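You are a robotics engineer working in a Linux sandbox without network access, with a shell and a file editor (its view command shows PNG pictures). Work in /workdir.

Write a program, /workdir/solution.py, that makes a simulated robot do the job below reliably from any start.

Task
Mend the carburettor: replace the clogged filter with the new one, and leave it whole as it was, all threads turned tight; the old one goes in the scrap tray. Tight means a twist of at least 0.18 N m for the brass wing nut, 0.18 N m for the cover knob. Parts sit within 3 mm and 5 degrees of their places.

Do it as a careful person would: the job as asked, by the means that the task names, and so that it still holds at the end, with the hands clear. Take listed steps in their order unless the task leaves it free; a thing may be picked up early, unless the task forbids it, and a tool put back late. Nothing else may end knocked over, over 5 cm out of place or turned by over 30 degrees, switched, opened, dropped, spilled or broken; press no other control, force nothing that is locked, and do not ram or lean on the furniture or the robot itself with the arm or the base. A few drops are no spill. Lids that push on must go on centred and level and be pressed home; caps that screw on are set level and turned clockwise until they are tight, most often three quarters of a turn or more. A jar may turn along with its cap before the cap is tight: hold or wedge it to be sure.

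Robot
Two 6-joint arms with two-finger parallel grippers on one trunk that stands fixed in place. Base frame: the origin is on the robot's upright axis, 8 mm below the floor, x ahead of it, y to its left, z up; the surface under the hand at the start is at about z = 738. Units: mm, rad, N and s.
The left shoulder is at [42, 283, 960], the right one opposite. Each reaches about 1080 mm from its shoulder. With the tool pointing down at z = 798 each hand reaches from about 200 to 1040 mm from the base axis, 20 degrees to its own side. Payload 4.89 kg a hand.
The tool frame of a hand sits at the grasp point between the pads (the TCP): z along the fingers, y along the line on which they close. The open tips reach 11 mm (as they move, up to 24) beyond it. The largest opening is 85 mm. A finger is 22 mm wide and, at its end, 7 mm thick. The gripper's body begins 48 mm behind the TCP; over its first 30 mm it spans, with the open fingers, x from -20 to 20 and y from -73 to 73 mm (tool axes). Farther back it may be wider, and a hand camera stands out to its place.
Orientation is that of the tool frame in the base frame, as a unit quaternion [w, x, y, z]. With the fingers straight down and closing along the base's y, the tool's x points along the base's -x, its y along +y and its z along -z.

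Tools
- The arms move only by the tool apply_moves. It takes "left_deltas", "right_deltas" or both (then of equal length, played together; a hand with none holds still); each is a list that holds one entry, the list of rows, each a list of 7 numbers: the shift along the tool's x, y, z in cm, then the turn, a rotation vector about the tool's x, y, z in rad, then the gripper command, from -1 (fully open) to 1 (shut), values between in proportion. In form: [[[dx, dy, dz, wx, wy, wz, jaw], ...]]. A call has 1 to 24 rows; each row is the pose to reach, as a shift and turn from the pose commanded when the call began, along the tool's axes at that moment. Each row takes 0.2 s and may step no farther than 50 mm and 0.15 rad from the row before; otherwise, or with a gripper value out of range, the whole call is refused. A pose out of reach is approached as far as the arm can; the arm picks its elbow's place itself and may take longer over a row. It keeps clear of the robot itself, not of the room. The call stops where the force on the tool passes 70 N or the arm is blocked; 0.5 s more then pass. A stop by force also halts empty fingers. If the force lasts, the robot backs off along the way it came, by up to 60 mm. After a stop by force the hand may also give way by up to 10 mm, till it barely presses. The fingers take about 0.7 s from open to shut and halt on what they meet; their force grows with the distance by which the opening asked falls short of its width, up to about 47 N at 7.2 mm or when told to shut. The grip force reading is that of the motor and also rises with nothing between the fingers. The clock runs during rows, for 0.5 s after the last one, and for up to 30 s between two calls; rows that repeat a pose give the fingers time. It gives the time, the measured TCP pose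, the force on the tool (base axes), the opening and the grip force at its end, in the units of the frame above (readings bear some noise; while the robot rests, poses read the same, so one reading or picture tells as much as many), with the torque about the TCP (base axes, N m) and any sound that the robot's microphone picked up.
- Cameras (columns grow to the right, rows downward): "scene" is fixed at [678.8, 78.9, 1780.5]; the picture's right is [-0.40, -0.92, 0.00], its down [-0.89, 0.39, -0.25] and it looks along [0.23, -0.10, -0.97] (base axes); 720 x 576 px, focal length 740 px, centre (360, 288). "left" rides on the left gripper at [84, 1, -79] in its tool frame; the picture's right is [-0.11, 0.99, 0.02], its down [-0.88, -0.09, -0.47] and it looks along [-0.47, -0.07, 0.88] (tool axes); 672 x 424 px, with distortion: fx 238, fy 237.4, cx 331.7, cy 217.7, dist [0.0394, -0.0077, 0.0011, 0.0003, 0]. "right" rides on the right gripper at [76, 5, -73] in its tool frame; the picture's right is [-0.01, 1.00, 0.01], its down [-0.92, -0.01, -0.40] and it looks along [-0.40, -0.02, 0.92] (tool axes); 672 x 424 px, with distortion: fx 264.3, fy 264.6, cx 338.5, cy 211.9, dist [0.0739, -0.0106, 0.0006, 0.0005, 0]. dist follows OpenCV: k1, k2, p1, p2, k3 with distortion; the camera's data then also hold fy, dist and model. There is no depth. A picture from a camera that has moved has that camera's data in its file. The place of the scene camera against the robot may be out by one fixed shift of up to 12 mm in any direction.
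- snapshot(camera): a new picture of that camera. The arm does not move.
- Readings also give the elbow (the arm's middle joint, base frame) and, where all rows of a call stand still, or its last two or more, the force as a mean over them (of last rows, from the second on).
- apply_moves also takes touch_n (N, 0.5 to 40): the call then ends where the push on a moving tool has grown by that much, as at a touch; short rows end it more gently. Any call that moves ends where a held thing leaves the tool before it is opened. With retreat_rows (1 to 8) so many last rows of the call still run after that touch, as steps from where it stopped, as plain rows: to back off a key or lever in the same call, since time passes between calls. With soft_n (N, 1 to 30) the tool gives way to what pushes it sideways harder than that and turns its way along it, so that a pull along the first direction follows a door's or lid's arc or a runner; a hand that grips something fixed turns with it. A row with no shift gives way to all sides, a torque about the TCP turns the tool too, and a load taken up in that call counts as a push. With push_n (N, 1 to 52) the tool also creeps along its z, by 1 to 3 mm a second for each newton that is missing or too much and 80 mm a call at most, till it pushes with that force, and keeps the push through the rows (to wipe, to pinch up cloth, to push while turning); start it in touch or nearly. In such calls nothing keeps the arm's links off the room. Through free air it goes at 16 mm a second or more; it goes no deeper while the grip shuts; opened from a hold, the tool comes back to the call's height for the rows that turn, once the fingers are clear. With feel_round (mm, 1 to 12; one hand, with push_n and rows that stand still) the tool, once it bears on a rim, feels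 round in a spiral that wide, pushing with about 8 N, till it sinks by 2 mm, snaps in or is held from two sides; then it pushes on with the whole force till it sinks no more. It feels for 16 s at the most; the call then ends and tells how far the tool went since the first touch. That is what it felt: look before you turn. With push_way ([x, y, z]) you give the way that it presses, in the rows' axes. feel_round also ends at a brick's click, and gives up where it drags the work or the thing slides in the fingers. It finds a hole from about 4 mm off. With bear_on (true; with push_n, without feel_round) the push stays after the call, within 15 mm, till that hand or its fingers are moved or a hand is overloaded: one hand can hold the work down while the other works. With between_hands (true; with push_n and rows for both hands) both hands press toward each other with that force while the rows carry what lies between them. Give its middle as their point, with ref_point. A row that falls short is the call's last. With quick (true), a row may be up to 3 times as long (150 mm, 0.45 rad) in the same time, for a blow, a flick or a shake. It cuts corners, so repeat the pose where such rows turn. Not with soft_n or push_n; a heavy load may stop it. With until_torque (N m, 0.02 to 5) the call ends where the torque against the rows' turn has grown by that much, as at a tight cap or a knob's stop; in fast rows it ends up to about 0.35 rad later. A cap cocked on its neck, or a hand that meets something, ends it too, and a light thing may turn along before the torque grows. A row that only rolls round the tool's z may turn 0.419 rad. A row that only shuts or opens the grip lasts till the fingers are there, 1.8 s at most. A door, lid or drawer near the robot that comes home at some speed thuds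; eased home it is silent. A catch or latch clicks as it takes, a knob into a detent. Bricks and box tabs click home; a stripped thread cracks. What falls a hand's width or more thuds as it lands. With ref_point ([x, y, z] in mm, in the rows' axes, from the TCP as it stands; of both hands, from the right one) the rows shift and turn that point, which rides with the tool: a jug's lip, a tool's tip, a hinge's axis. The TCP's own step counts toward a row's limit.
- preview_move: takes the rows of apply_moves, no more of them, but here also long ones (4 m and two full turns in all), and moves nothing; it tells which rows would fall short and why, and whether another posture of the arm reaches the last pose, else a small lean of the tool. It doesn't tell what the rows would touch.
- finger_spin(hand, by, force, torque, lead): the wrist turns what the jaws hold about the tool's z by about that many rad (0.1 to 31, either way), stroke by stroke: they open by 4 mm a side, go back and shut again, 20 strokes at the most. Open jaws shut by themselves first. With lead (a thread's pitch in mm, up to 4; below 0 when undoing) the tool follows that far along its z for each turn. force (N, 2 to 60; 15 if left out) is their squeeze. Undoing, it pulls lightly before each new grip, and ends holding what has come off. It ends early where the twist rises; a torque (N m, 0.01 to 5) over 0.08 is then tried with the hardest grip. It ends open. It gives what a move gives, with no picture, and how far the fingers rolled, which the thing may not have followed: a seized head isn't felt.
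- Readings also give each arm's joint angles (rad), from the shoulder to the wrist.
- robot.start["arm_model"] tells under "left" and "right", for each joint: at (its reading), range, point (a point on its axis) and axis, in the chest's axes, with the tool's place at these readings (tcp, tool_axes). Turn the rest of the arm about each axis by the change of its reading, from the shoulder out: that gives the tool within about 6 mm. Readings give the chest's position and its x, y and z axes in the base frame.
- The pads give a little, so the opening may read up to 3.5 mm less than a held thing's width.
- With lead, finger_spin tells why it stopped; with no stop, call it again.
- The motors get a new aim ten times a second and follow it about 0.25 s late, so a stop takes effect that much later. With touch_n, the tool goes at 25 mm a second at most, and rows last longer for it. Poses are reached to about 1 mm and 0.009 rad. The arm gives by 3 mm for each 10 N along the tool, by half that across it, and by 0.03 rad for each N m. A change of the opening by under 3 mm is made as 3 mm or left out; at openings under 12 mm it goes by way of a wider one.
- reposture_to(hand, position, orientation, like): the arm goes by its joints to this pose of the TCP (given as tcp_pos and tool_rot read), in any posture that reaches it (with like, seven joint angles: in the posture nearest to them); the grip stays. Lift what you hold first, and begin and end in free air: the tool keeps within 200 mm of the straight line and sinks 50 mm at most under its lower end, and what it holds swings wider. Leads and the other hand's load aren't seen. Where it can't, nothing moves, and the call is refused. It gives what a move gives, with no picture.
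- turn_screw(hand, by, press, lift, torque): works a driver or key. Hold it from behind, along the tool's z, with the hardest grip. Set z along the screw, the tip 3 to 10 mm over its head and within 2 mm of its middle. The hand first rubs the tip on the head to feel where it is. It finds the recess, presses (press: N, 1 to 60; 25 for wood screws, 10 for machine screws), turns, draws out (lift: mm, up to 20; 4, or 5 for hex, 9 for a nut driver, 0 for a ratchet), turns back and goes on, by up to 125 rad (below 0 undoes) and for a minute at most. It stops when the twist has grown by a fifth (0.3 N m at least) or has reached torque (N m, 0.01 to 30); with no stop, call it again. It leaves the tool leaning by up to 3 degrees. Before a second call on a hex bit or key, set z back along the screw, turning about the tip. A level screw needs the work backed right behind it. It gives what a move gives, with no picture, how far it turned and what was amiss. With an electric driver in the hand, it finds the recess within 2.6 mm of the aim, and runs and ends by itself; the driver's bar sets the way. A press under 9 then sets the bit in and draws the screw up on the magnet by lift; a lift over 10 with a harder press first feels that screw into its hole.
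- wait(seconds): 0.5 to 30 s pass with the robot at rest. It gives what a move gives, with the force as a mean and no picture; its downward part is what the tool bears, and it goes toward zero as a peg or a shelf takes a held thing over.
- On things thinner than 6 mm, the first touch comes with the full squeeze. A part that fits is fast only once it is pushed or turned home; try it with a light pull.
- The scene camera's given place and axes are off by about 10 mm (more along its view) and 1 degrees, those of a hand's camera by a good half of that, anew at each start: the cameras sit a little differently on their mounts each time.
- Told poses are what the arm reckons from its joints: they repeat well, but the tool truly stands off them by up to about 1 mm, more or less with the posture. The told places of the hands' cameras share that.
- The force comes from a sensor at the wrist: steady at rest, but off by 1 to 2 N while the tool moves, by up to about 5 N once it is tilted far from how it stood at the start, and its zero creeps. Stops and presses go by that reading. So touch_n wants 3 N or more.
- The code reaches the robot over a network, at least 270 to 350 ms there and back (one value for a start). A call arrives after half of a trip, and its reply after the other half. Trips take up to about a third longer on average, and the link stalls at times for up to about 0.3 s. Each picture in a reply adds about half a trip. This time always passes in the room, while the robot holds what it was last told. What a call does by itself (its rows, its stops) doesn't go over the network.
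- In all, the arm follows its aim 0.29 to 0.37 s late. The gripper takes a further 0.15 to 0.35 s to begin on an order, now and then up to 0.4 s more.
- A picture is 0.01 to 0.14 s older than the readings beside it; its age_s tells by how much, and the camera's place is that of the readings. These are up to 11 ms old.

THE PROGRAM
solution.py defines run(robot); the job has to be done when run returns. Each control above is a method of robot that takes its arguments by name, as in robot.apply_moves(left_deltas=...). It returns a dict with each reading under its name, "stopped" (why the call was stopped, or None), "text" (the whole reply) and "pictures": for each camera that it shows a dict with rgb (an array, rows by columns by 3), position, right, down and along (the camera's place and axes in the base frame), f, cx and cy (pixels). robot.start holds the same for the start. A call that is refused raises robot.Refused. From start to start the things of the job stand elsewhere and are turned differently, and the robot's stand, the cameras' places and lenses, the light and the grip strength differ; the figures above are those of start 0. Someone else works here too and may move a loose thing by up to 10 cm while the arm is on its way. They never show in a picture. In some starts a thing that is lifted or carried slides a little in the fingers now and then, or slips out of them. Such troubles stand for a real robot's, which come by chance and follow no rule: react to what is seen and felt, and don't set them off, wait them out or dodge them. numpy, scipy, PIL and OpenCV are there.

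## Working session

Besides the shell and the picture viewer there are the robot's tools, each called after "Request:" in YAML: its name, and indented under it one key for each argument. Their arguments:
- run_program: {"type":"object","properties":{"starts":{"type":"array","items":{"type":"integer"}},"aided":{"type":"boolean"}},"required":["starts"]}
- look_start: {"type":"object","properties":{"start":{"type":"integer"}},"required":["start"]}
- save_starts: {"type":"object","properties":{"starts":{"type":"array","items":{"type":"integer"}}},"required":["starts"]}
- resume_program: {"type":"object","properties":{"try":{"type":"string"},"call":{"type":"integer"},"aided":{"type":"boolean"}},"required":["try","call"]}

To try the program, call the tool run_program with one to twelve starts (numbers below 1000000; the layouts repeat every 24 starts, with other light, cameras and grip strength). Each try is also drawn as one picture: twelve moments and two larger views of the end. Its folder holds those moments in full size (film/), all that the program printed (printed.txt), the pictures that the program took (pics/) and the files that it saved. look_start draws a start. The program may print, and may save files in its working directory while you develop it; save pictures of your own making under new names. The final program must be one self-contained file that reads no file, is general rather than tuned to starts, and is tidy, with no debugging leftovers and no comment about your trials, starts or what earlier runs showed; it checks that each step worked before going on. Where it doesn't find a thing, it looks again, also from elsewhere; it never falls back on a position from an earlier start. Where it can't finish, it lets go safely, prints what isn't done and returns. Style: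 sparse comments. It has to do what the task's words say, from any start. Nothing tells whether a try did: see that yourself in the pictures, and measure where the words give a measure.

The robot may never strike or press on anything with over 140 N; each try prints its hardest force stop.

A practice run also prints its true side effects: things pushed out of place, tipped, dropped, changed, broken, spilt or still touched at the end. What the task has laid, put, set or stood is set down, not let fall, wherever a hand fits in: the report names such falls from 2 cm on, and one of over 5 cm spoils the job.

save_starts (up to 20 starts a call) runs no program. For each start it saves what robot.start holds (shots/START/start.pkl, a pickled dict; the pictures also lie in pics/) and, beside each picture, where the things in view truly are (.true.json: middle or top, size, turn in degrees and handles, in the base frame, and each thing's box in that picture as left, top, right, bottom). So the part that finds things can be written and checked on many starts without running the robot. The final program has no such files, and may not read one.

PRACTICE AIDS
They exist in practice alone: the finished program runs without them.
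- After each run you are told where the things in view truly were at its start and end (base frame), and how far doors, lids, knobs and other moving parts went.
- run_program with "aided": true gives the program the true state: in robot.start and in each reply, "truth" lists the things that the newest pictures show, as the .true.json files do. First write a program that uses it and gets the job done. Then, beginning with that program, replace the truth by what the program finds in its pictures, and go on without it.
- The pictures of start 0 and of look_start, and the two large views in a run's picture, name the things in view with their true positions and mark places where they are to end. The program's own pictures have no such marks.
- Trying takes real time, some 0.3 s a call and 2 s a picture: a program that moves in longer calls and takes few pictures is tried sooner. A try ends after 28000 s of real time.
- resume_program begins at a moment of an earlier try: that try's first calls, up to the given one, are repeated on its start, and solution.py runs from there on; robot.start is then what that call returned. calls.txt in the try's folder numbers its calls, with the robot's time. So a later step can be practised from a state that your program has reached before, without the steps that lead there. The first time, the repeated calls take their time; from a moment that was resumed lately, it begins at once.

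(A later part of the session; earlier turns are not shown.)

```bash
cd /workdir && python3 -c "
import json,pickle
for i in range(40):
    d={}
    for c in ['left','right','scene']:
        for t in json.load(open(f'shots/{i}/pics/000_{c}.true.json'))['things']: d[t['name']]=t
    s=pickle.load(open(f'shots/{i}/start.pkl','rb'))
    print(i, s['left_tcp_pos'], s['right_tcp_pos'], s['pictures']['scene']['position'], s['pictures']['scene']['f'], s['pictures']['scene']['rgb'].shape, s['pictures']['left']['f'], s['pictures']['right']['f'])
    for n,t in sorted(d.items()): print('    ',n,t.get('centre',t.get('top')),t['size'],t['yaw'],t.get('tilt'),t.get('foot_top_z'))
"
python3 -c "
from PIL import Image
for k in range(2):
    W=Image.new('RGB',(4*480,3*384))
    for j in range(12):
        im=Image.open(f'/workdir/shots/{k*12+j}/pics/000_scene.png').resize((480,384))
        W.paste(im,((j%4)*480,(j//4)*384))
    W.save(f'/tmp/m{k}.png')
"
```

```text
0 [656.8, 205.3, 1055.8] [624.7, -216.9, 1029.2] [ 678.8   78.9 1780.5] 740.4 (576, 720, 3) 238.0 264.3
     air cleaner board [942.0, 347.0, 743.0] [239.0, 201.0, 9.0] -66.0 0 [738.0, 747.0]
     air filter cover [858.0, 23.0, 832.0] [80.0, 80.0, 83.0] -107.0 0 [790.0, 873.0]
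     cover knob [858.0, 23.0, 883.0] [33.0, 33.0, 19.0] -107.0 0 [873.0, 892.0]
     mower carburettor [858.0, 23.0, 811.0] [155.0, 124.0, 146.0] -107.0 0 [738.0, 884.0]
     new filter [864.0, 320.0, 773.0] [60.0, 60.0, 52.0] -8.0 0 [747.0, 799.0]
     scrap tray [1010.0, -253.0, 742.0] [157.0, 110.0] -66.0 None None
1 [681.8, 341.1, 1030.6] [540.8, -146.1, 1055.1] [ 462.8   23.2 2093. ] 791.3 (576, 720, 3) 259.8 222.1
     air cleaner board [966.0, 389.0, 742.0] [247.0, 203.0, 9.0] -96.0 0 [737.0, 746.0]
     air filter cover [837.0, 160.0, 822.0] [72.0, 72.0, 76.0] -61.0 0 [784.0, 860.0]
     cover knob [837.0, 160.0, 869.0] [30.0, 30.0, 17.0] -61.0 0 [860.0, 877.0]
     mower carburettor [837.0, 160.0, 804.0] [141.0, 113.0, 133.0] -61.0 0 [737.0, 870.0]
     new filter [755.0, 332.0, 761.0] [55.0, 55.0, 47.0] -115.0 0 [737.0, 784.0]
     scrap tray [922.0, -103.0, 741.0] [142.0, 118.0] -71.0 None None
2 [605.6, 236.3, 1102.6] [638.3, -293.1, 1049.7] [ 685.    95.4 1726.7] 658.4 (576, 720, 3) 230.6 236.3
     air filter cover [864.0, 39.0, 814.0] [74.0, 74.0, 78.0] -62.0 0 [775.0, 853.0]
     cover knob [864.0, 39.0, 862.0] [31.0, 31.0, 17.0] -62.0 0 [853.0, 870.0]
     mower carburettor [864.0, 39.0, 795.0] [145.0, 116.0, 137.0] -62.0 0 [727.0, 863.0]
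     new filter [767.0, 289.0, 751.0] [56.0, 56.0, 48.0] 83.0 0 [727.0, 775.0]
     scrap tray [914.0, -271.0, 742.0] [151.0, 125.0, 30.0] -91.0 0 [727.0, 757.0]
3 [632.3, 230.6, 1090.6] [509.2, -234.1, 1118.0] [ 602.8 -276.1 1735. ] 791.3 (576, 720, 3) 217.5 243.6
     air filter cover [781.0, -36.0, 828.0] [79.0, 79.0, 83.0] -171.0 0 [787.0, 870.0]
     cover knob [781.0, -36.0, 880.0] [33.0, 33.0, 19.0] 98.0 0 [871.0, 889.0]
     mower carburettor [781.0, -36.0, 808.0] [155.0, 124.0, 146.0] -171.0 0 [735.0, 881.0]
     new filter [815.0, 154.0, 761.0] [60.0, 60.0, 52.0] -98.0 0 [735.0, 787.0]
     scrap tray [967.0, -300.0, 739.0] [155.0, 128.0] -103.0 None None
4 [531.8, 178.0, 1103.9] [672.2, -257.1, 1015.9] [ 676.8 -130.8 1733.3] 633.1 (576, 720, 3) 226.8 263.3
     air filter cover [827.0, 28.0, 821.0] [72.0, 72.0, 76.0] -108.0 0 [783.0, 859.0]
     cover knob [827.0, 28.0, 867.0] [30.0, 30.0, 17.0] -108.0 0 [859.0, 876.0]
     mower carburettor [827.0, 28.0, 802.0] [141.0, 113.0, 133.0] -108.0 0 [736.0, 869.0]
     new filter [885.0, 352.0, 769.0] [55.0, 55.0, 47.0] 107.0 0 [746.0, 793.0]
     scrap tray [904.0, -209.0, 751.0] [155.0, 129.0, 29.0] -103.0 0 [736.0, 766.0]
5 [514.0, 223.6, 1106.8] [609.8, -131.6, 1019.5] [ 646.6  340.2 1755.1] 736.2 (576, 720, 3) 213.2 265.0
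     air filter cover [837.0, 135.0, 823.0] [83.0, 83.0, 87.0] -93.0 0 [779.0, 866.0]
     cover knob [837.0, 135.0, 878.0] [35.0, 35.0, 19.0] 78.0 0 [868.0, 887.0]
     mower carburettor [837.0, 135.0, 802.0] [162.0, 130.0, 152.0] -93.0 0 [725.0, 878.0]
     new filter [844.0, 384.0, 761.0] [63.0, 63.0, 54.0] -128.0 0 [734.0, 788.0]
     scrap tray [946.0, -122.0, 739.0] [159.0, 123.0, 27.0] -127.0 0 [725.0, 753.0]
6 [656.5, 387.3, 992.1] [605.6, -138.9, 1093.2] [ 589.  -146.3 2027. ] 791.3 (576, 720, 3) 277.4 264.1
     air cleaner board [967.0, 437.0, 727.0] [230.0, 215.0, 9.0] -80.0 0 [723.0, 732.0]
     air filter cover [830.0, 99.0, 807.0] [72.0, 72.0, 75.0] -37.0 0 [770.0, 845.0]
     cover knob [830.0, 99.0, 853.0] [30.0, 30.0, 17.0] -37.0 0 [845.0, 861.0]
     mower carburettor [830.0, 99.0, 789.0] [140.0, 112.0, 132.0] -37.0 0 [723.0, 854.0]
     new filter [969.0, 361.0, 755.0] [54.0, 54.0, 47.0] 139.0 0 [732.0, 778.0]
     scrap tray [965.0, -89.0, 727.0] [159.0, 121.0] -57.0 None None
7 [619.0, 423.0, 1018.0] [620.2, -167.7, 1010.1] [ 506.2  338.8 2011.8] 791.3 (576, 720, 3) 239.5 228.8
     air cleaner board [925.0, 494.0, 731.0] [252.0, 208.0, 9.0] -134.0 0 [726.0, 735.0]
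     air filter cover [832.0, 184.0, 818.0] [78.0, 78.0, 82.0] -64.0 0 [777.0, 859.0]
     cover knob [832.0, 184.0, 869.0] [33.0, 33.0, 18.0] -162.0 0 [860.0, 878.0]
     mower carburettor [832.0, 184.0, 798.0] [153.0, 122.0, 144.0] -64.0 0 [726.0, 870.0]
     new filter [746.0, 349.0, 752.0] [59.0, 59.0, 51.0] 46.0 0 [726.0, 777.0]
     scrap tray [887.0, -90.0, 741.0] [164.0, 129.0, 29.0] -72.0 0 [726.0, 755.0]
8 [517.5, 215.1, 1051.4] [513.3, -225.3, 1107.4] [ 568.    77.  1780.5] 715.8 (576, 720, 3) 220.2 240.1
     air filter cover [805.0, 77.0, 833.0] [80.0, 80.0, 84.0] -77.0 0 [791.0, 875.0]
     cover knob [805.0, 77.0, 886.0] [33.0, 33.0, 19.0] 63.0 0 [877.0, 895.0]
     mower carburettor [805.0, 77.0, 813.0] [156.0, 125.0, 147.0] -77.0 0 [739.0, 886.0]
     new filter [895.0, 278.0, 774.0] [60.0, 60.0, 52.0] -35.0 0 [748.0, 800.0]
     scrap tray [922.0, -118.0, 743.0] [152.0, 112.0] -66.0 None None
9 [651.1, 281.7, 1005.8] [651.7, -224.9, 1056.8] [ 546.6   -6.3 1682.2] 776.6 (576, 720, 3) 248.0 283.5
     air filter cover [808.0, 90.0, 812.0] [76.0, 76.0, 80.0] -89.0 0 [772.0, 852.0]
     cover knob [808.0, 90.0, 861.0] [32.0, 32.0, 18.0] -89.0 0 [852.0, 869.0]
     mower carburettor [808.0, 90.0, 792.0] [149.0, 119.0, 140.0] -89.0 0 [722.0, 862.0]
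     new filter [960.0, 319.0, 751.0] [57.0, 57.0, 50.0] 173.0 9 [721.0, 782.0]
     scrap tray [923.0, -143.0, 737.0] [160.0, 122.0, 30.0] -115.0 0 [722.0, 752.0]
10 [642.7, 309.6, 1048.1] [598.7, -230.0, 1023.3] [ 643.   169.9 1769.1] 791.3 (576, 720, 3) 260.7 223.1
     air cleaner board [890.0, 434.0, 741.0] [258.0, 214.0, 9.0] -90.0 0 [736.0, 746.0]
     air filter cover [918.0, 169.0, 824.0] [74.0, 74.0, 78.0] -118.0 0 [785.0, 863.0]
     cover knob [918.0, 169.0, 873.0] [31.0, 31.0, 17.0] 86.0 0 [864.0, 882.0]
     mower carburettor [918.0, 169.0, 805.0] [145.0, 116.0, 137.0] -118.0 0 [736.0, 873.0]
     new filter [799.0, 419.0, 770.0] [56.0, 56.0, 48.0] -84.0 0 [746.0, 794.0]
     scrap tray [974.0, -120.0, 741.0] [143.0, 116.0] -76.0 None None
11 [640.5, 349.3, 1011.7] [581.0, -238.0, 1036.6] [ 678.3   45.5 1731.5] 766.9 (576, 720, 3) 240.6 275.1
     air cleaner board [908.0, 394.0, 732.0] [233.0, 209.0, 8.0] -63.0 0 [728.0, 736.0]
     air filter cover [837.0, 100.0, 814.0] [73.0, 73.0, 77.0] -62.0 0 [776.0, 852.0]
     cover knob [837.0, 100.0, 861.0] [30.0, 30.0, 17.0] -62.0 0 [852.0, 869.0]
     mower carburettor [837.0, 100.0, 795.0] [143.0, 114.0, 134.0] -62.0 0 [728.0, 862.0]
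     new filter [976.0, 335.0, 760.0] [55.0, 55.0, 48.0] -63.0 0 [736.0, 784.0]
     scrap tray [892.0, -145.0, 743.0] [165.0, 125.0, 30.0] -48.0 0 [728.0, 758.0]
12 [591.7, 375.5, 1068.8] [546.0, -128.7, 1106.9] [ 567.4  -45.3 2105.3] 791.3 (576, 720, 3) 260.2 259.0
     air filter cover [906.0, 167.0, 832.0] [83.0, 83.0, 87.0] -5.0 0 [788.0, 875.0]
     cover knob [906.0, 167.0, 885.0] [35.0, 35.0, 19.0] -5.0 0 [875.0, 895.0]
     mower carburettor [906.0, 167.0, 811.0] [162.0, 130.0, 153.0] -5.0 0 [734.0, 887.0]
     new filter [869.0, 423.0, 770.0] [63.0, 63.0, 54.0] -13.0 0 [743.0, 797.0]
     scrap tray [1011.0, -56.0, 738.0] [155.0, 116.0] -89.0 None None
13 [632.3, 468.4, 1078.0] [620.9, -112.8, 1032.3] [ 530.9  109.4 1701.6] 791.3 (576, 720, 3) 229.6 234.0
     air cleaner board [826.0, 453.0, 740.0] [228.0, 197.0, 8.0] -92.0 0 [735.0, 744.0]
     air filter cover [823.0, 157.0, 827.0] [78.0, 78.0, 82.0] -128.0 0 [786.0, 868.0]
     cover knob [823.0, 157.0, 877.0] [32.0, 32.0, 18.0] -128.0 0 [868.0, 886.0]
     mower carburettor [823.0, 157.0, 807.0] [152.0, 122.0, 143.0] -128.0 0 [735.0, 878.0]
     new filter [788.0, 380.0, 769.0] [59.0, 59.0, 51.0] 123.0 0 [744.0, 795.0]
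     scrap tray [860.0, -85.0, 750.0] [166.0, 122.0, 29.0] -114.0 0 [735.0, 765.0]
14 [560.1, 343.4, 1035.7] [529.0, -184.9, 1096.8] [ 589.5  192.2 1798.7] 791.3 (576, 720, 3) 240.8 235.2
     air filter cover [864.0, 186.0, 817.0] [78.0, 78.0, 82.0] -65.0 0 [776.0, 857.0]
     cover knob [864.0, 186.0, 867.0] [32.0, 32.0, 18.0] -65.0 0 [857.0, 876.0]
     mower carburettor [864.0, 186.0, 797.0] [152.0, 122.0, 143.0] -65.0 0 [725.0, 868.0]
     new filter [908.0, 422.0, 760.0] [59.0, 59.0, 51.0] -126.0 0 [735.0, 786.0]
     scrap tray [1001.0, -55.0, 729.0] [154.0, 125.0] -89.0 None None
15 [549.9, 108.5, 1071.8] [567.5, -346.3, 1074.2] [ 543.1 -227.8 1736.7] 699.8 (576, 720, 3) 271.7 231.9
     air filter cover [756.0, -43.0, 828.0] [81.0, 81.0, 84.0] -88.0 0 [786.0, 870.0]
     cover knob [756.0, -43.0, 880.0] [34.0, 34.0, 19.0] -88.0 0 [870.0, 889.0]
     mower carburettor [756.0, -43.0, 807.0] [157.0, 126.0, 148.0] -88.0 0 [733.0, 881.0]
     new filter [848.0, 254.0, 769.0] [61.0, 61.0, 52.0] 45.0 0 [743.0, 795.0]
     scrap tray [844.0, -298.0, 747.0] [156.0, 134.0, 27.0] -62.0 0 [733.0, 761.0]
16 [619.4, 278.6, 1043.8] [535.1, -167.8, 1031.4] [ 716.7  -14.3 1745.2] 666.3 (576, 720, 3) 245.5 233.3
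     air filter cover [828.0, 96.0, 813.0] [76.0, 76.0, 80.0] -79.0 0 [773.0, 853.0]
     cover knob [828.0, 96.0, 863.0] [32.0, 32.0, 18.0] -84.0 0 [854.0, 872.0]
     mower carburettor [828.0, 96.0, 794.0] [149.0, 119.0, 140.0] -79.0 0 [723.0, 864.0]
     new filter [954.0, 346.0, 758.0] [58.0, 58.0, 50.0] 131.0 0 [733.0, 782.0]
     scrap tray [977.0, -141.0, 728.0] [151.0, 117.0] -74.0 None None
17 [663.8, 449.7, 1028.1] [555.7, -72.9, 1011.5] [ 532.1  190.9 1718.8] 791.3 (576, 720, 3) 255.9 222.4
     air cleaner board [996.0, 500.0, 730.0] [253.0, 194.0, 10.0] -108.0 0 [725.0, 735.0]
     air filter cover [909.0, 231.0, 809.0] [71.0, 71.0, 75.0] -53.0 0 [772.0, 847.0]
     cover knob [909.0, 231.0, 855.0] [30.0, 30.0, 17.0] -53.0 0 [847.0, 863.0]
     mower carburettor [909.0, 231.0, 791.0] [139.0, 112.0, 131.0] -53.0 0 [725.0, 856.0]
     new filter [790.0, 398.0, 749.0] [54.0, 54.0, 46.0] -140.0 0 [725.0, 772.0]
     scrap tray [1016.0, -29.0, 729.0] [139.0, 127.0] -110.0 None None
18 [578.1, 271.4, 1096.0] [653.2, -212.9, 1065.6] [ 603.    -3.4 1722.5] 751.1 (576, 720, 3) 279.9 253.3
     air filter cover [871.0, 108.0, 813.0] [76.0, 76.0, 79.0] -70.0 0 [773.0, 852.0]
     cover knob [871.0, 108.0, 862.0] [32.0, 32.0, 18.0] -150.0 0 [853.0, 871.0]
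     mower carburettor [871.0, 108.0, 793.0] [148.0, 118.0, 139.0] -70.0 0 [724.0, 863.0]
     new filter [984.0, 360.0, 758.0] [57.0, 57.0, 49.0] 101.0 0 [733.0, 782.0]
     scrap tray [1031.0, -115.0, 727.0] [145.0, 126.0] -136.0 None None
19 [583.2, 126.2, 1044.0] [512.9, -388.5, 1072.4] [ 623.1 -171.6 1730.7] 731.8 (576, 720, 3) 231.9 234.2
     air filter cover [815.0, -95.0, 810.0] [76.0, 76.0, 79.0] -72.0 0 [770.0, 849.0]
     cover knob [815.0, -95.0, 858.0] [32.0, 32.0, 18.0] -72.0 0 [849.0, 867.0]
     mower carburettor [815.0, -95.0, 790.0] [148.0, 118.0, 139.0] -72.0 0 [721.0, 860.0]
     new filter [873.0, 117.0, 755.0] [57.0, 57.0, 49.0] 168.0 0 [730.0, 779.0]
     scrap tray [859.0, -389.0, 725.0] [151.0, 111.0] -110.0 None None
20 [638.1, 274.8, 1018.7] [509.9, -231.9, 1081.8] [ 619.3   75.8 1734.4] 668.0 (576, 720, 3) 221.1 248.6
     air cleaner board [941.0, 256.0, 725.0] [238.0, 186.0, 9.0] -77.0 0 [721.0, 730.0]
     air filter cover [861.0, -9.0, 812.0] [78.0, 78.0, 82.0] -110.0 0 [772.0, 853.0]
     cover knob [861.0, -9.0, 864.0] [33.0, 33.0, 18.0] -132.0 0 [855.0, 873.0]
     mower carburettor [861.0, -9.0, 792.0] [152.0, 122.0, 143.0] -110.0 0 [721.0, 864.0]
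     new filter [879.0, 200.0, 755.0] [59.0, 59.0, 51.0] -42.0 0 [730.0, 781.0]
     scrap tray [910.0, -268.0, 725.0] [148.0, 122.0] -127.0 None None
21 [498.1, 256.7, 1115.1] [538.1, -157.0, 1077.9] [ 599.6  213.2 1737.3] 679.9 (576, 720, 3) 269.7 249.3
     air filter cover [865.0, 68.0, 826.0] [78.0, 78.0, 82.0] -111.0 0 [785.0, 867.0]
     cover knob [865.0, 68.0, 876.0] [33.0, 33.0, 18.0] -111.0 0 [867.0, 885.0]
     mower carburettor [865.0, 68.0, 806.0] [153.0, 122.0, 144.0] -111.0 0 [734.0, 877.0]
     new filter [840.0, 362.0, 766.0] [59.0, 59.0, 51.0] 164.0 15 [731.0, 801.0]
     scrap tray [893.0, -168.0, 738.0] [140.0, 109.0] -105.0 None None
22 [630.6, 361.1, 1096.6] [557.4, -58.4, 1092.8] [ 712.3  336.9 1746.6] 791.3 (576, 720, 3) 260.3 276.0
     air filter cover [882.0, 230.0, 818.0] [73.0, 73.0, 77.0] -105.0 0 [780.0, 857.0]
     cover knob [882.0, 230.0, 866.0] [31.0, 31.0, 17.0] 172.0 0 [857.0, 874.0]
     mower carburettor [882.0, 230.0, 799.0] [143.0, 115.0, 135.0] -105.0 0 [732.0, 867.0]
     new filter [945.0, 466.0, 765.0] [55.0, 55.0, 48.0] 163.0 0 [741.0, 789.0]
     scrap tray [1012.0, 13.0, 736.0] [151.0, 115.0] -94.0 None None
23 [567.6, 312.4, 1060.8] [615.9, -199.5, 1048.3] [ 561.4  216.9 1684.5] 791.3 (576, 720, 3) 234.1 249.2
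     air filter cover [870.0, 160.0, 805.0] [72.0, 72.0, 75.0] -50.0 0 [767.0, 843.0]
     cover knob [870.0, 160.0, 853.0] [30.0, 30.0, 17.0] 23.0 0 [845.0, 861.0]
     mower carburettor [870.0, 160.0, 787.0] [140.0, 112.0, 132.0] -50.0 0 [721.0, 852.0]
     new filter [973.0, 351.0, 753.0] [54.0, 54.0, 47.0] 128.0 0 [730.0, 776.0]
     scrap tray [1012.0, -96.0, 725.0] [141.0, 127.0] -83.0 None None
24 [615.0, 304.1, 1051.6] [526.4, -194.1, 1036.2] [ 425.7  172.  2093.8] 791.3 (576, 720, 3) 251.7 285.4
     air filter cover [858.0, 23.0, 832.0] [80.0, 80.0, 83.0] -107.0 0 [790.0, 873.0]
     cover knob [858.0, 23.0, 883.0] [33.0, 33.0, 19.0] -107.0 0 [873.0, 892.0]
     mower carburettor [858.0, 23.0, 811.0] [155.0, 124.0, 146.0] -107.0 0 [738.0, 884.0]
     new filter [864.0, 320.0, 773.0] [60.0, 60.0, 52.0] -8.0 0 [747.0, 799.0]
     scrap tray [1010.0, -253.0, 742.0] [157.0, 110.0] -66.0 None None
25 [552.4, 282.8, 1077.9] [547.6, -118.1, 1113.1] [ 656.3   93.5 1780.8] 709.9 (576, 720, 3) 262.1 220.7
     air filter cover [837.0, 161.0, 822.0] [72.0, 72.0, 76.0] -61.0 0 [784.0, 860.0]
     cover knob [837.0, 161.0, 869.0] [30.0, 30.0, 17.0] -61.0 0 [860.0, 877.0]
     mower carburettor [837.0, 161.0, 804.0] [141.0, 113.0, 133.0] -61.0 0 [737.0, 870.0]
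     new filter [755.0, 332.0, 761.0] [55.0, 55.0, 47.0] -115.0 0 [737.0, 784.0]
     scrap tray [922.0, -103.0, 741.0] [142.0, 118.0] -71.0 None None
26 [586.3, 269.6, 1100.9] [643.6, -234.6, 1090.6] [ 516.7  -60.6 1699.2] 644.5 (576, 720, 3) 257.1 232.6
     air filter cover [864.0, 39.0, 814.0] [74.0, 74.0, 78.0] -62.0 0 [775.0, 853.0]
     cover knob [864.0, 39.0, 862.0] [31.0, 31.0, 17.0] -62.0 0 [853.0, 870.0]
     mower carburettor [864.0, 39.0, 795.0] [145.0, 116.0, 137.0] -62.0 0 [727.0, 863.0]
     new filter [767.0, 289.0, 751.0] [56.0, 56.0, 48.0] 83.0 0 [727.0, 775.0]
     scrap tray [914.0, -271.0, 742.0] [151.0, 125.0, 30.0] -91.0 0 [727.0, 757.0]
27 [617.4, 214.4, 1027.6] [673.4, -421.3, 1048.3] [ 625.5   10.6 1729.7] 614.7 (576, 720, 3) 252.6 225.4
     air filter cover [781.0, -36.0, 828.0] [79.0, 79.0, 83.0] -171.0 0 [787.0, 870.0]
     cover knob [781.0, -36.0, 880.0] [33.0, 33.0, 19.0] 98.0 0 [871.0, 889.0]
     mower carburettor [781.0, -36.0, 808.0] [155.0, 124.0, 146.0] -171.0 0 [735.0, 881.0]
     new filter [815.0, 154.0, 761.0] [60.0, 60.0, 52.0] -98.0 0 [735.0, 787.0]
     scrap tray [967.0, -300.0, 750.0] [168.0, 141.0, 29.0] -103.0 0 [735.0, 764.0]
28 [602.5, 192.1, 1094.1] [584.4, -265.2, 1077.0] [ 710.3   41.  1773.1] 656.6 (576, 720, 3) 268.2 275.5
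     air filter cover [827.0, 28.0, 821.0] [72.0, 72.0, 76.0] -108.0 0 [783.0, 859.0]
     cover knob [827.0, 28.0, 867.0] [30.0, 30.0, 17.0] -108.0 0 [859.0, 876.0]
     mower carburettor [827.0, 28.0, 802.0] [141.0, 113.0, 133.0] -108.0 0 [736.0, 869.0]
     new filter [885.0, 352.0, 769.0] [55.0, 55.0, 47.0] 107.0 0 [746.0, 793.0]
     scrap tray [904.0, -209.0, 740.0] [143.0, 117.0] -103.0 None None
29 [587.8, 270.0, 1051.5] [601.4, -190.1, 1023.0] [ 632.4  277.  1739.1] 758.1 (576, 720, 3) 262.4 253.8
     air filter cover [837.0, 135.0, 823.0] [83.0, 83.0, 87.0] -93.0 0 [779.0, 866.0]
     cover knob [837.0, 135.0, 878.0] [35.0, 35.0, 19.0] 78.0 0 [868.0, 887.0]
     mower carburettor [837.0, 135.0, 802.0] [162.0, 130.0, 152.0] -93.0 0 [725.0, 878.0]
     new filter [844.0, 384.0, 761.0] [63.0, 63.0, 54.0] -128.0 0 [734.0, 788.0]
     scrap tray [946.0, -122.0, 729.0] [147.0, 112.0] -127.0 None None
30 [564.3, 264.5, 1064.9] [532.4, -176.2, 1040.0] [ 750.9 -140.9 1725.9] 791.3 (576, 720, 3) 284.9 213.2
     air filter cover [830.0, 99.0, 807.0] [72.0, 72.0, 75.0] -37.0 0 [770.0, 845.0]
     cover knob [830.0, 99.0, 853.0] [30.0, 30.0, 17.0] -37.0 0 [845.0, 861.0]
     mower carburettor [830.0, 99.0, 789.0] [140.0, 112.0, 132.0] -37.0 0 [723.0, 854.0]
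     new filter [969.0, 361.0, 755.0] [54.0, 54.0, 47.0] 139.0 0 [732.0, 778.0]
     scrap tray [965.0, -89.0, 727.0] [159.0, 121.0] -57.0 None None
31 [613.7, 346.3, 1092.2] [554.7, -80.7, 1100.7] [ 629.6  251.6 1709.9] 631.6 (576, 720, 3) 240.2 262.0
     air filter cover [832.0, 184.0, 818.0] [78.0, 78.0, 82.0] -64.0 0 [777.0, 859.0]
     cover knob [832.0, 184.0, 869.0] [33.0, 33.0, 18.0] -162.0 0 [860.0, 878.0]
     mower carburettor [832.0, 184.0, 798.0] [153.0, 122.0, 144.0] -64.0 0 [726.0, 870.0]
     new filter [746.0, 349.0, 752.0] [59.0, 59.0, 51.0] 46.0 0 [726.0, 777.0]
     scrap tray [887.0, -90.0, 730.0] [152.0, 117.0] -72.0 None None
32 [653.6, 335.8, 1096.0] [652.9, -217.4, 1023.8] [ 608.9   66.6 1768.3] 675.5 (576, 720, 3) 266.6 264.0
     air cleaner board [871.0, 363.0, 744.0] [257.0, 194.0, 9.0] -82.0 0 [739.0, 748.0]
     air filter cover [805.0, 77.0, 833.0] [80.0, 80.0, 84.0] -77.0 0 [791.0, 875.0]
     cover knob [805.0, 77.0, 886.0] [33.0, 33.0, 19.0] 63.0 0 [877.0, 895.0]
     mower carburettor [805.0, 77.0, 813.0] [156.0, 125.0, 147.0] -77.0 0 [739.0, 886.0]
     new filter [895.0, 279.0, 774.0] [60.0, 60.0, 52.0] -35.0 0 [748.0, 800.0]
     scrap tray [922.0, -117.0, 753.0] [164.0, 123.0, 28.0] -66.0 0 [739.0, 767.0]
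33 [660.8, 269.6, 1078.3] [528.7, -186.6, 1017.5] [ 549.3 -146.4 1679.3] 791.3 (576, 720, 3) 253.7 234.8
     air filter cover [808.0, 90.0, 812.0] [76.0, 76.0, 80.0] -89.0 0 [772.0, 852.0]
     cover knob [808.0, 90.0, 861.0] [32.0, 32.0, 18.0] -89.0 0 [852.0, 869.0]
     mower carburettor [808.0, 90.0, 792.0] [149.0, 119.0, 140.0] -89.0 0 [722.0, 862.0]
     new filter [960.0, 319.0, 751.0] [57.0, 57.0, 50.0] 173.0 9 [721.0, 782.0]
     scrap tray [923.0, -143.0, 727.0] [148.0, 110.0] -115.0 None None
34 [604.7, 429.6, 1113.2] [544.5, -132.6, 1035.3] [ 618.8  -48.9 1748.4] 786.9 (576, 720, 3) 251.4 278.5
     air filter cover [918.0, 170.0, 824.0] [74.0, 74.0, 78.0] -118.0 0 [785.0, 863.0]
     cover knob [918.0, 170.0, 873.0] [31.0, 31.0, 17.0] 86.0 0 [864.0, 882.0]
     mower carburettor [918.0, 170.0, 805.0] [145.0, 116.0, 137.0] -118.0 0 [736.0, 873.0]
     new filter [798.0, 419.0, 770.0] [56.0, 56.0, 48.0] -84.0 0 [746.0, 794.0]
     scrap tray [974.0, -119.0, 741.0] [143.0, 116.0] -76.0 None None
35 [589.6, 283.3, 1087.0] [628.9, -187.5, 1044.1] [ 670.3  124.8 1712.6] 712.3 (576, 720, 3) 240.9 235.6
     air filter cover [837.0, 100.0, 814.0] [73.0, 73.0, 77.0] -62.0 0 [776.0, 852.0]
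     cover knob [837.0, 100.0, 861.0] [30.0, 30.0, 17.0] -62.0 0 [852.0, 869.0]
     mower carburettor [837.0, 100.0, 795.0] [143.0, 114.0, 134.0] -62.0 0 [728.0, 862.0]
     new filter [976.0, 335.0, 760.0] [55.0, 55.0, 48.0] -63.0 0 [736.0, 784.0]
     scrap tray [892.0, -145.0, 743.0] [165.0, 125.0, 30.0] -48.0 0 [728.0, 758.0]
36 [590.7, 384.3, 1048.5] [580.2, -131.2, 1110.0] [ 728.   -37.1 1763.6] 771.0 (576, 720, 3) 246.9 271.5
     air filter cover [906.0, 167.0, 832.0] [83.0, 83.0, 87.0] -5.0 0 [788.0, 875.0]
     cover knob [906.0, 167.0, 885.0] [35.0, 35.0, 19.0] -5.0 0 [875.0, 895.0]
     mower carburettor [906.0, 167.0, 811.0] [162.0, 130.0, 153.0] -5.0 0 [734.0, 887.0]
     new filter [869.0, 422.0, 770.0] [63.0, 63.0, 54.0] -13.0 0 [743.0, 797.0]
     scrap tray [1011.0, -56.0, 738.0] [155.0, 116.0] -89.0 None None
37 [641.9, 322.5, 1020.4] [553.1, -91.1, 1074.7] [ 651.4  -42.4 1706.2] 610.5 (576, 720, 3) 254.4 260.3
     air cleaner board [826.0, 453.0, 740.0] [228.0, 197.0, 8.0] -92.0 0 [735.0, 744.0]
     air filter cover [823.0, 157.0, 827.0] [78.0, 78.0, 82.0] -128.0 0 [786.0, 868.0]
     cover knob [823.0, 157.0, 877.0] [32.0, 32.0, 18.0] -128.0 0 [868.0, 886.0]
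     mower carburettor [823.0, 157.0, 807.0] [152.0, 122.0, 143.0] -128.0 0 [735.0, 878.0]
     new filter [788.0, 380.0, 769.0] [59.0, 59.0, 51.0] 123.0 0 [744.0, 795.0]
     scrap tray [860.0, -85.0, 740.0] [154.0, 111.0] -114.0 None None
38 [559.7, 306.3, 1056.4] [647.7, -223.9, 1049.5] [ 754.7  334.3 1749.1] 791.3 (576, 720, 3) 256.3 257.5
     air filter cover [864.0, 186.0, 817.0] [78.0, 78.0, 82.0] -65.0 0 [776.0, 857.0]
     cover knob [864.0, 186.0, 867.0] [32.0, 32.0, 18.0] -65.0 0 [857.0, 876.0]
     mower carburettor [864.0, 186.0, 797.0] [152.0, 122.0, 143.0] -65.0 0 [725.0, 868.0]
     new filter [908.0, 422.0, 760.0] [59.0, 59.0, 51.0] -126.0 0 [735.0, 786.0]
     scrap tray [1001.0, -55.0, 729.0] [154.0, 125.0] -89.0 None None
39 [525.8, 193.8, 1056.8] [506.8, -240.4, 1083.5] [ 588.1  114.4 1752.9] 695.2 (576, 720, 3) 233.3 244.5
     air filter cover [756.0, -43.0, 828.0] [81.0, 81.0, 84.0] -88.0 0 [786.0, 870.0]
     cover knob [756.0, -43.0, 880.0] [34.0, 34.0, 19.0] -88.0 0 [870.0, 889.0]
     mower carburettor [756.0, -43.0, 807.0] [157.0, 126.0, 148.0] -88.0 0 [733.0, 881.0]
     new filter [848.0, 254.0, 769.0] [61.0, 61.0, 52.0] 45.0 0 [743.0, 795.0]
     scrap tray [844.0, -298.0, 737.0] [144.0, 122.0] -62.0 None None
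```

View /tmp/m0.png

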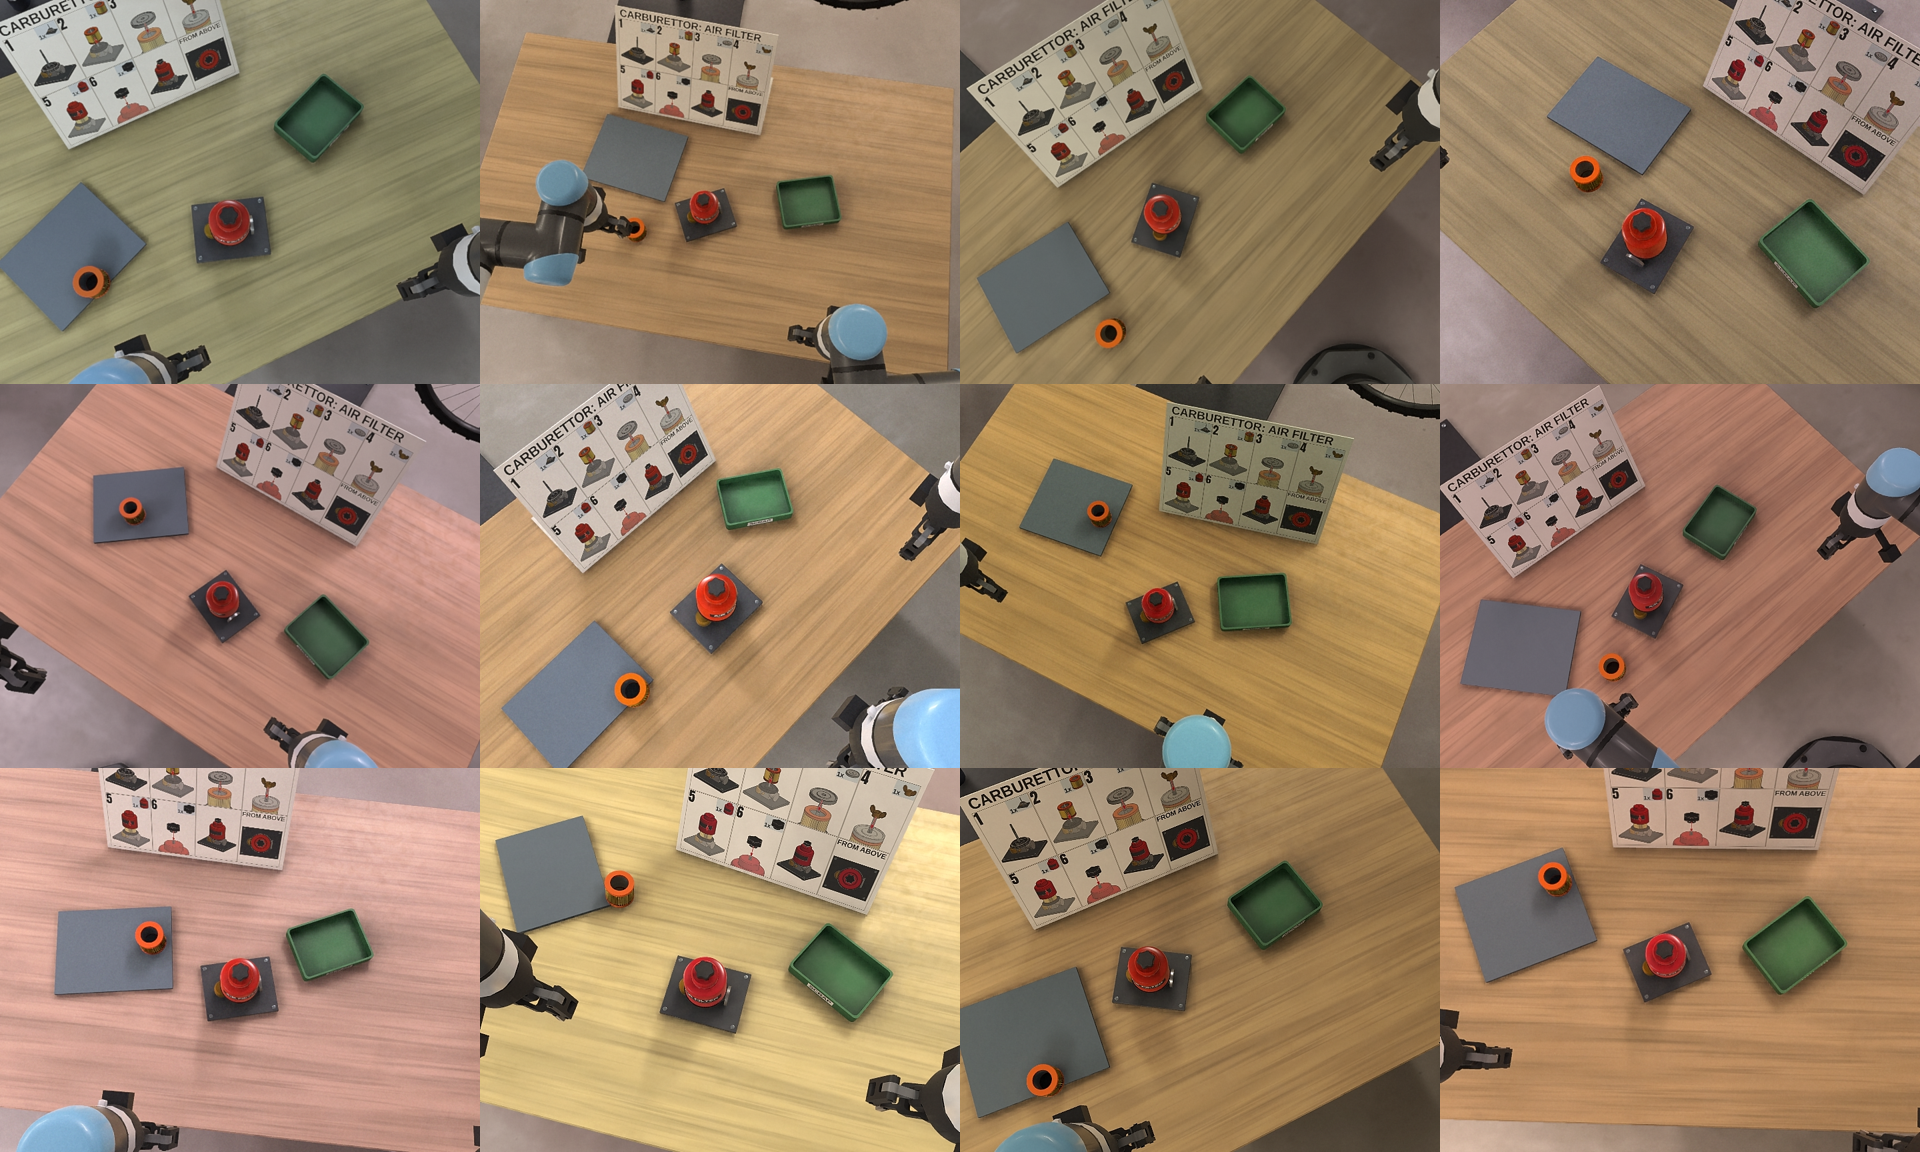

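View /tmp/m1.png

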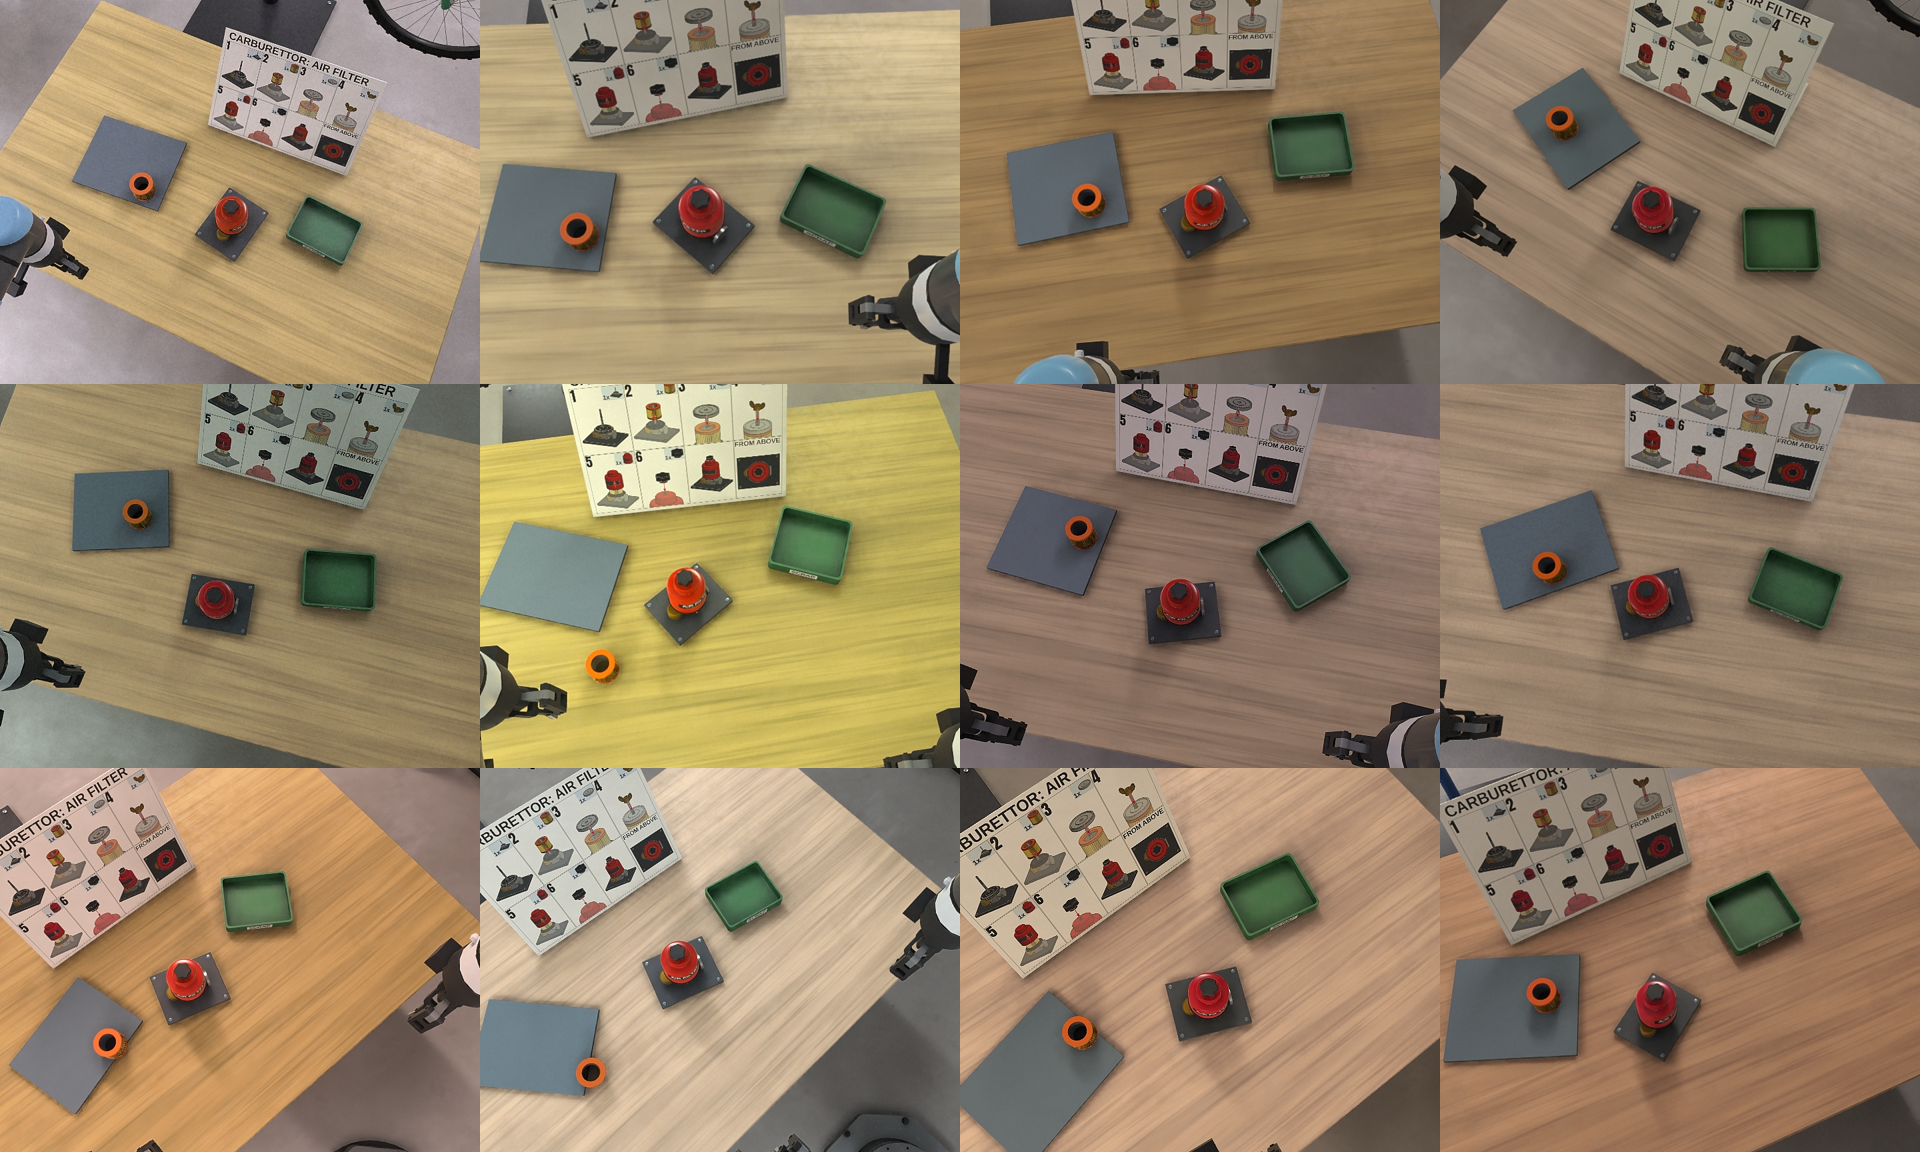

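```bash
cd /workdir && python3 -c "
from PIL import Image
im=Image.open('shots/17/pics/000_scene.png').crop((120,0,480,210)).resize((1440,840),Image.LANCZOS)
im.save('/tmp/a.png')
"
```

```text
(no output)
```

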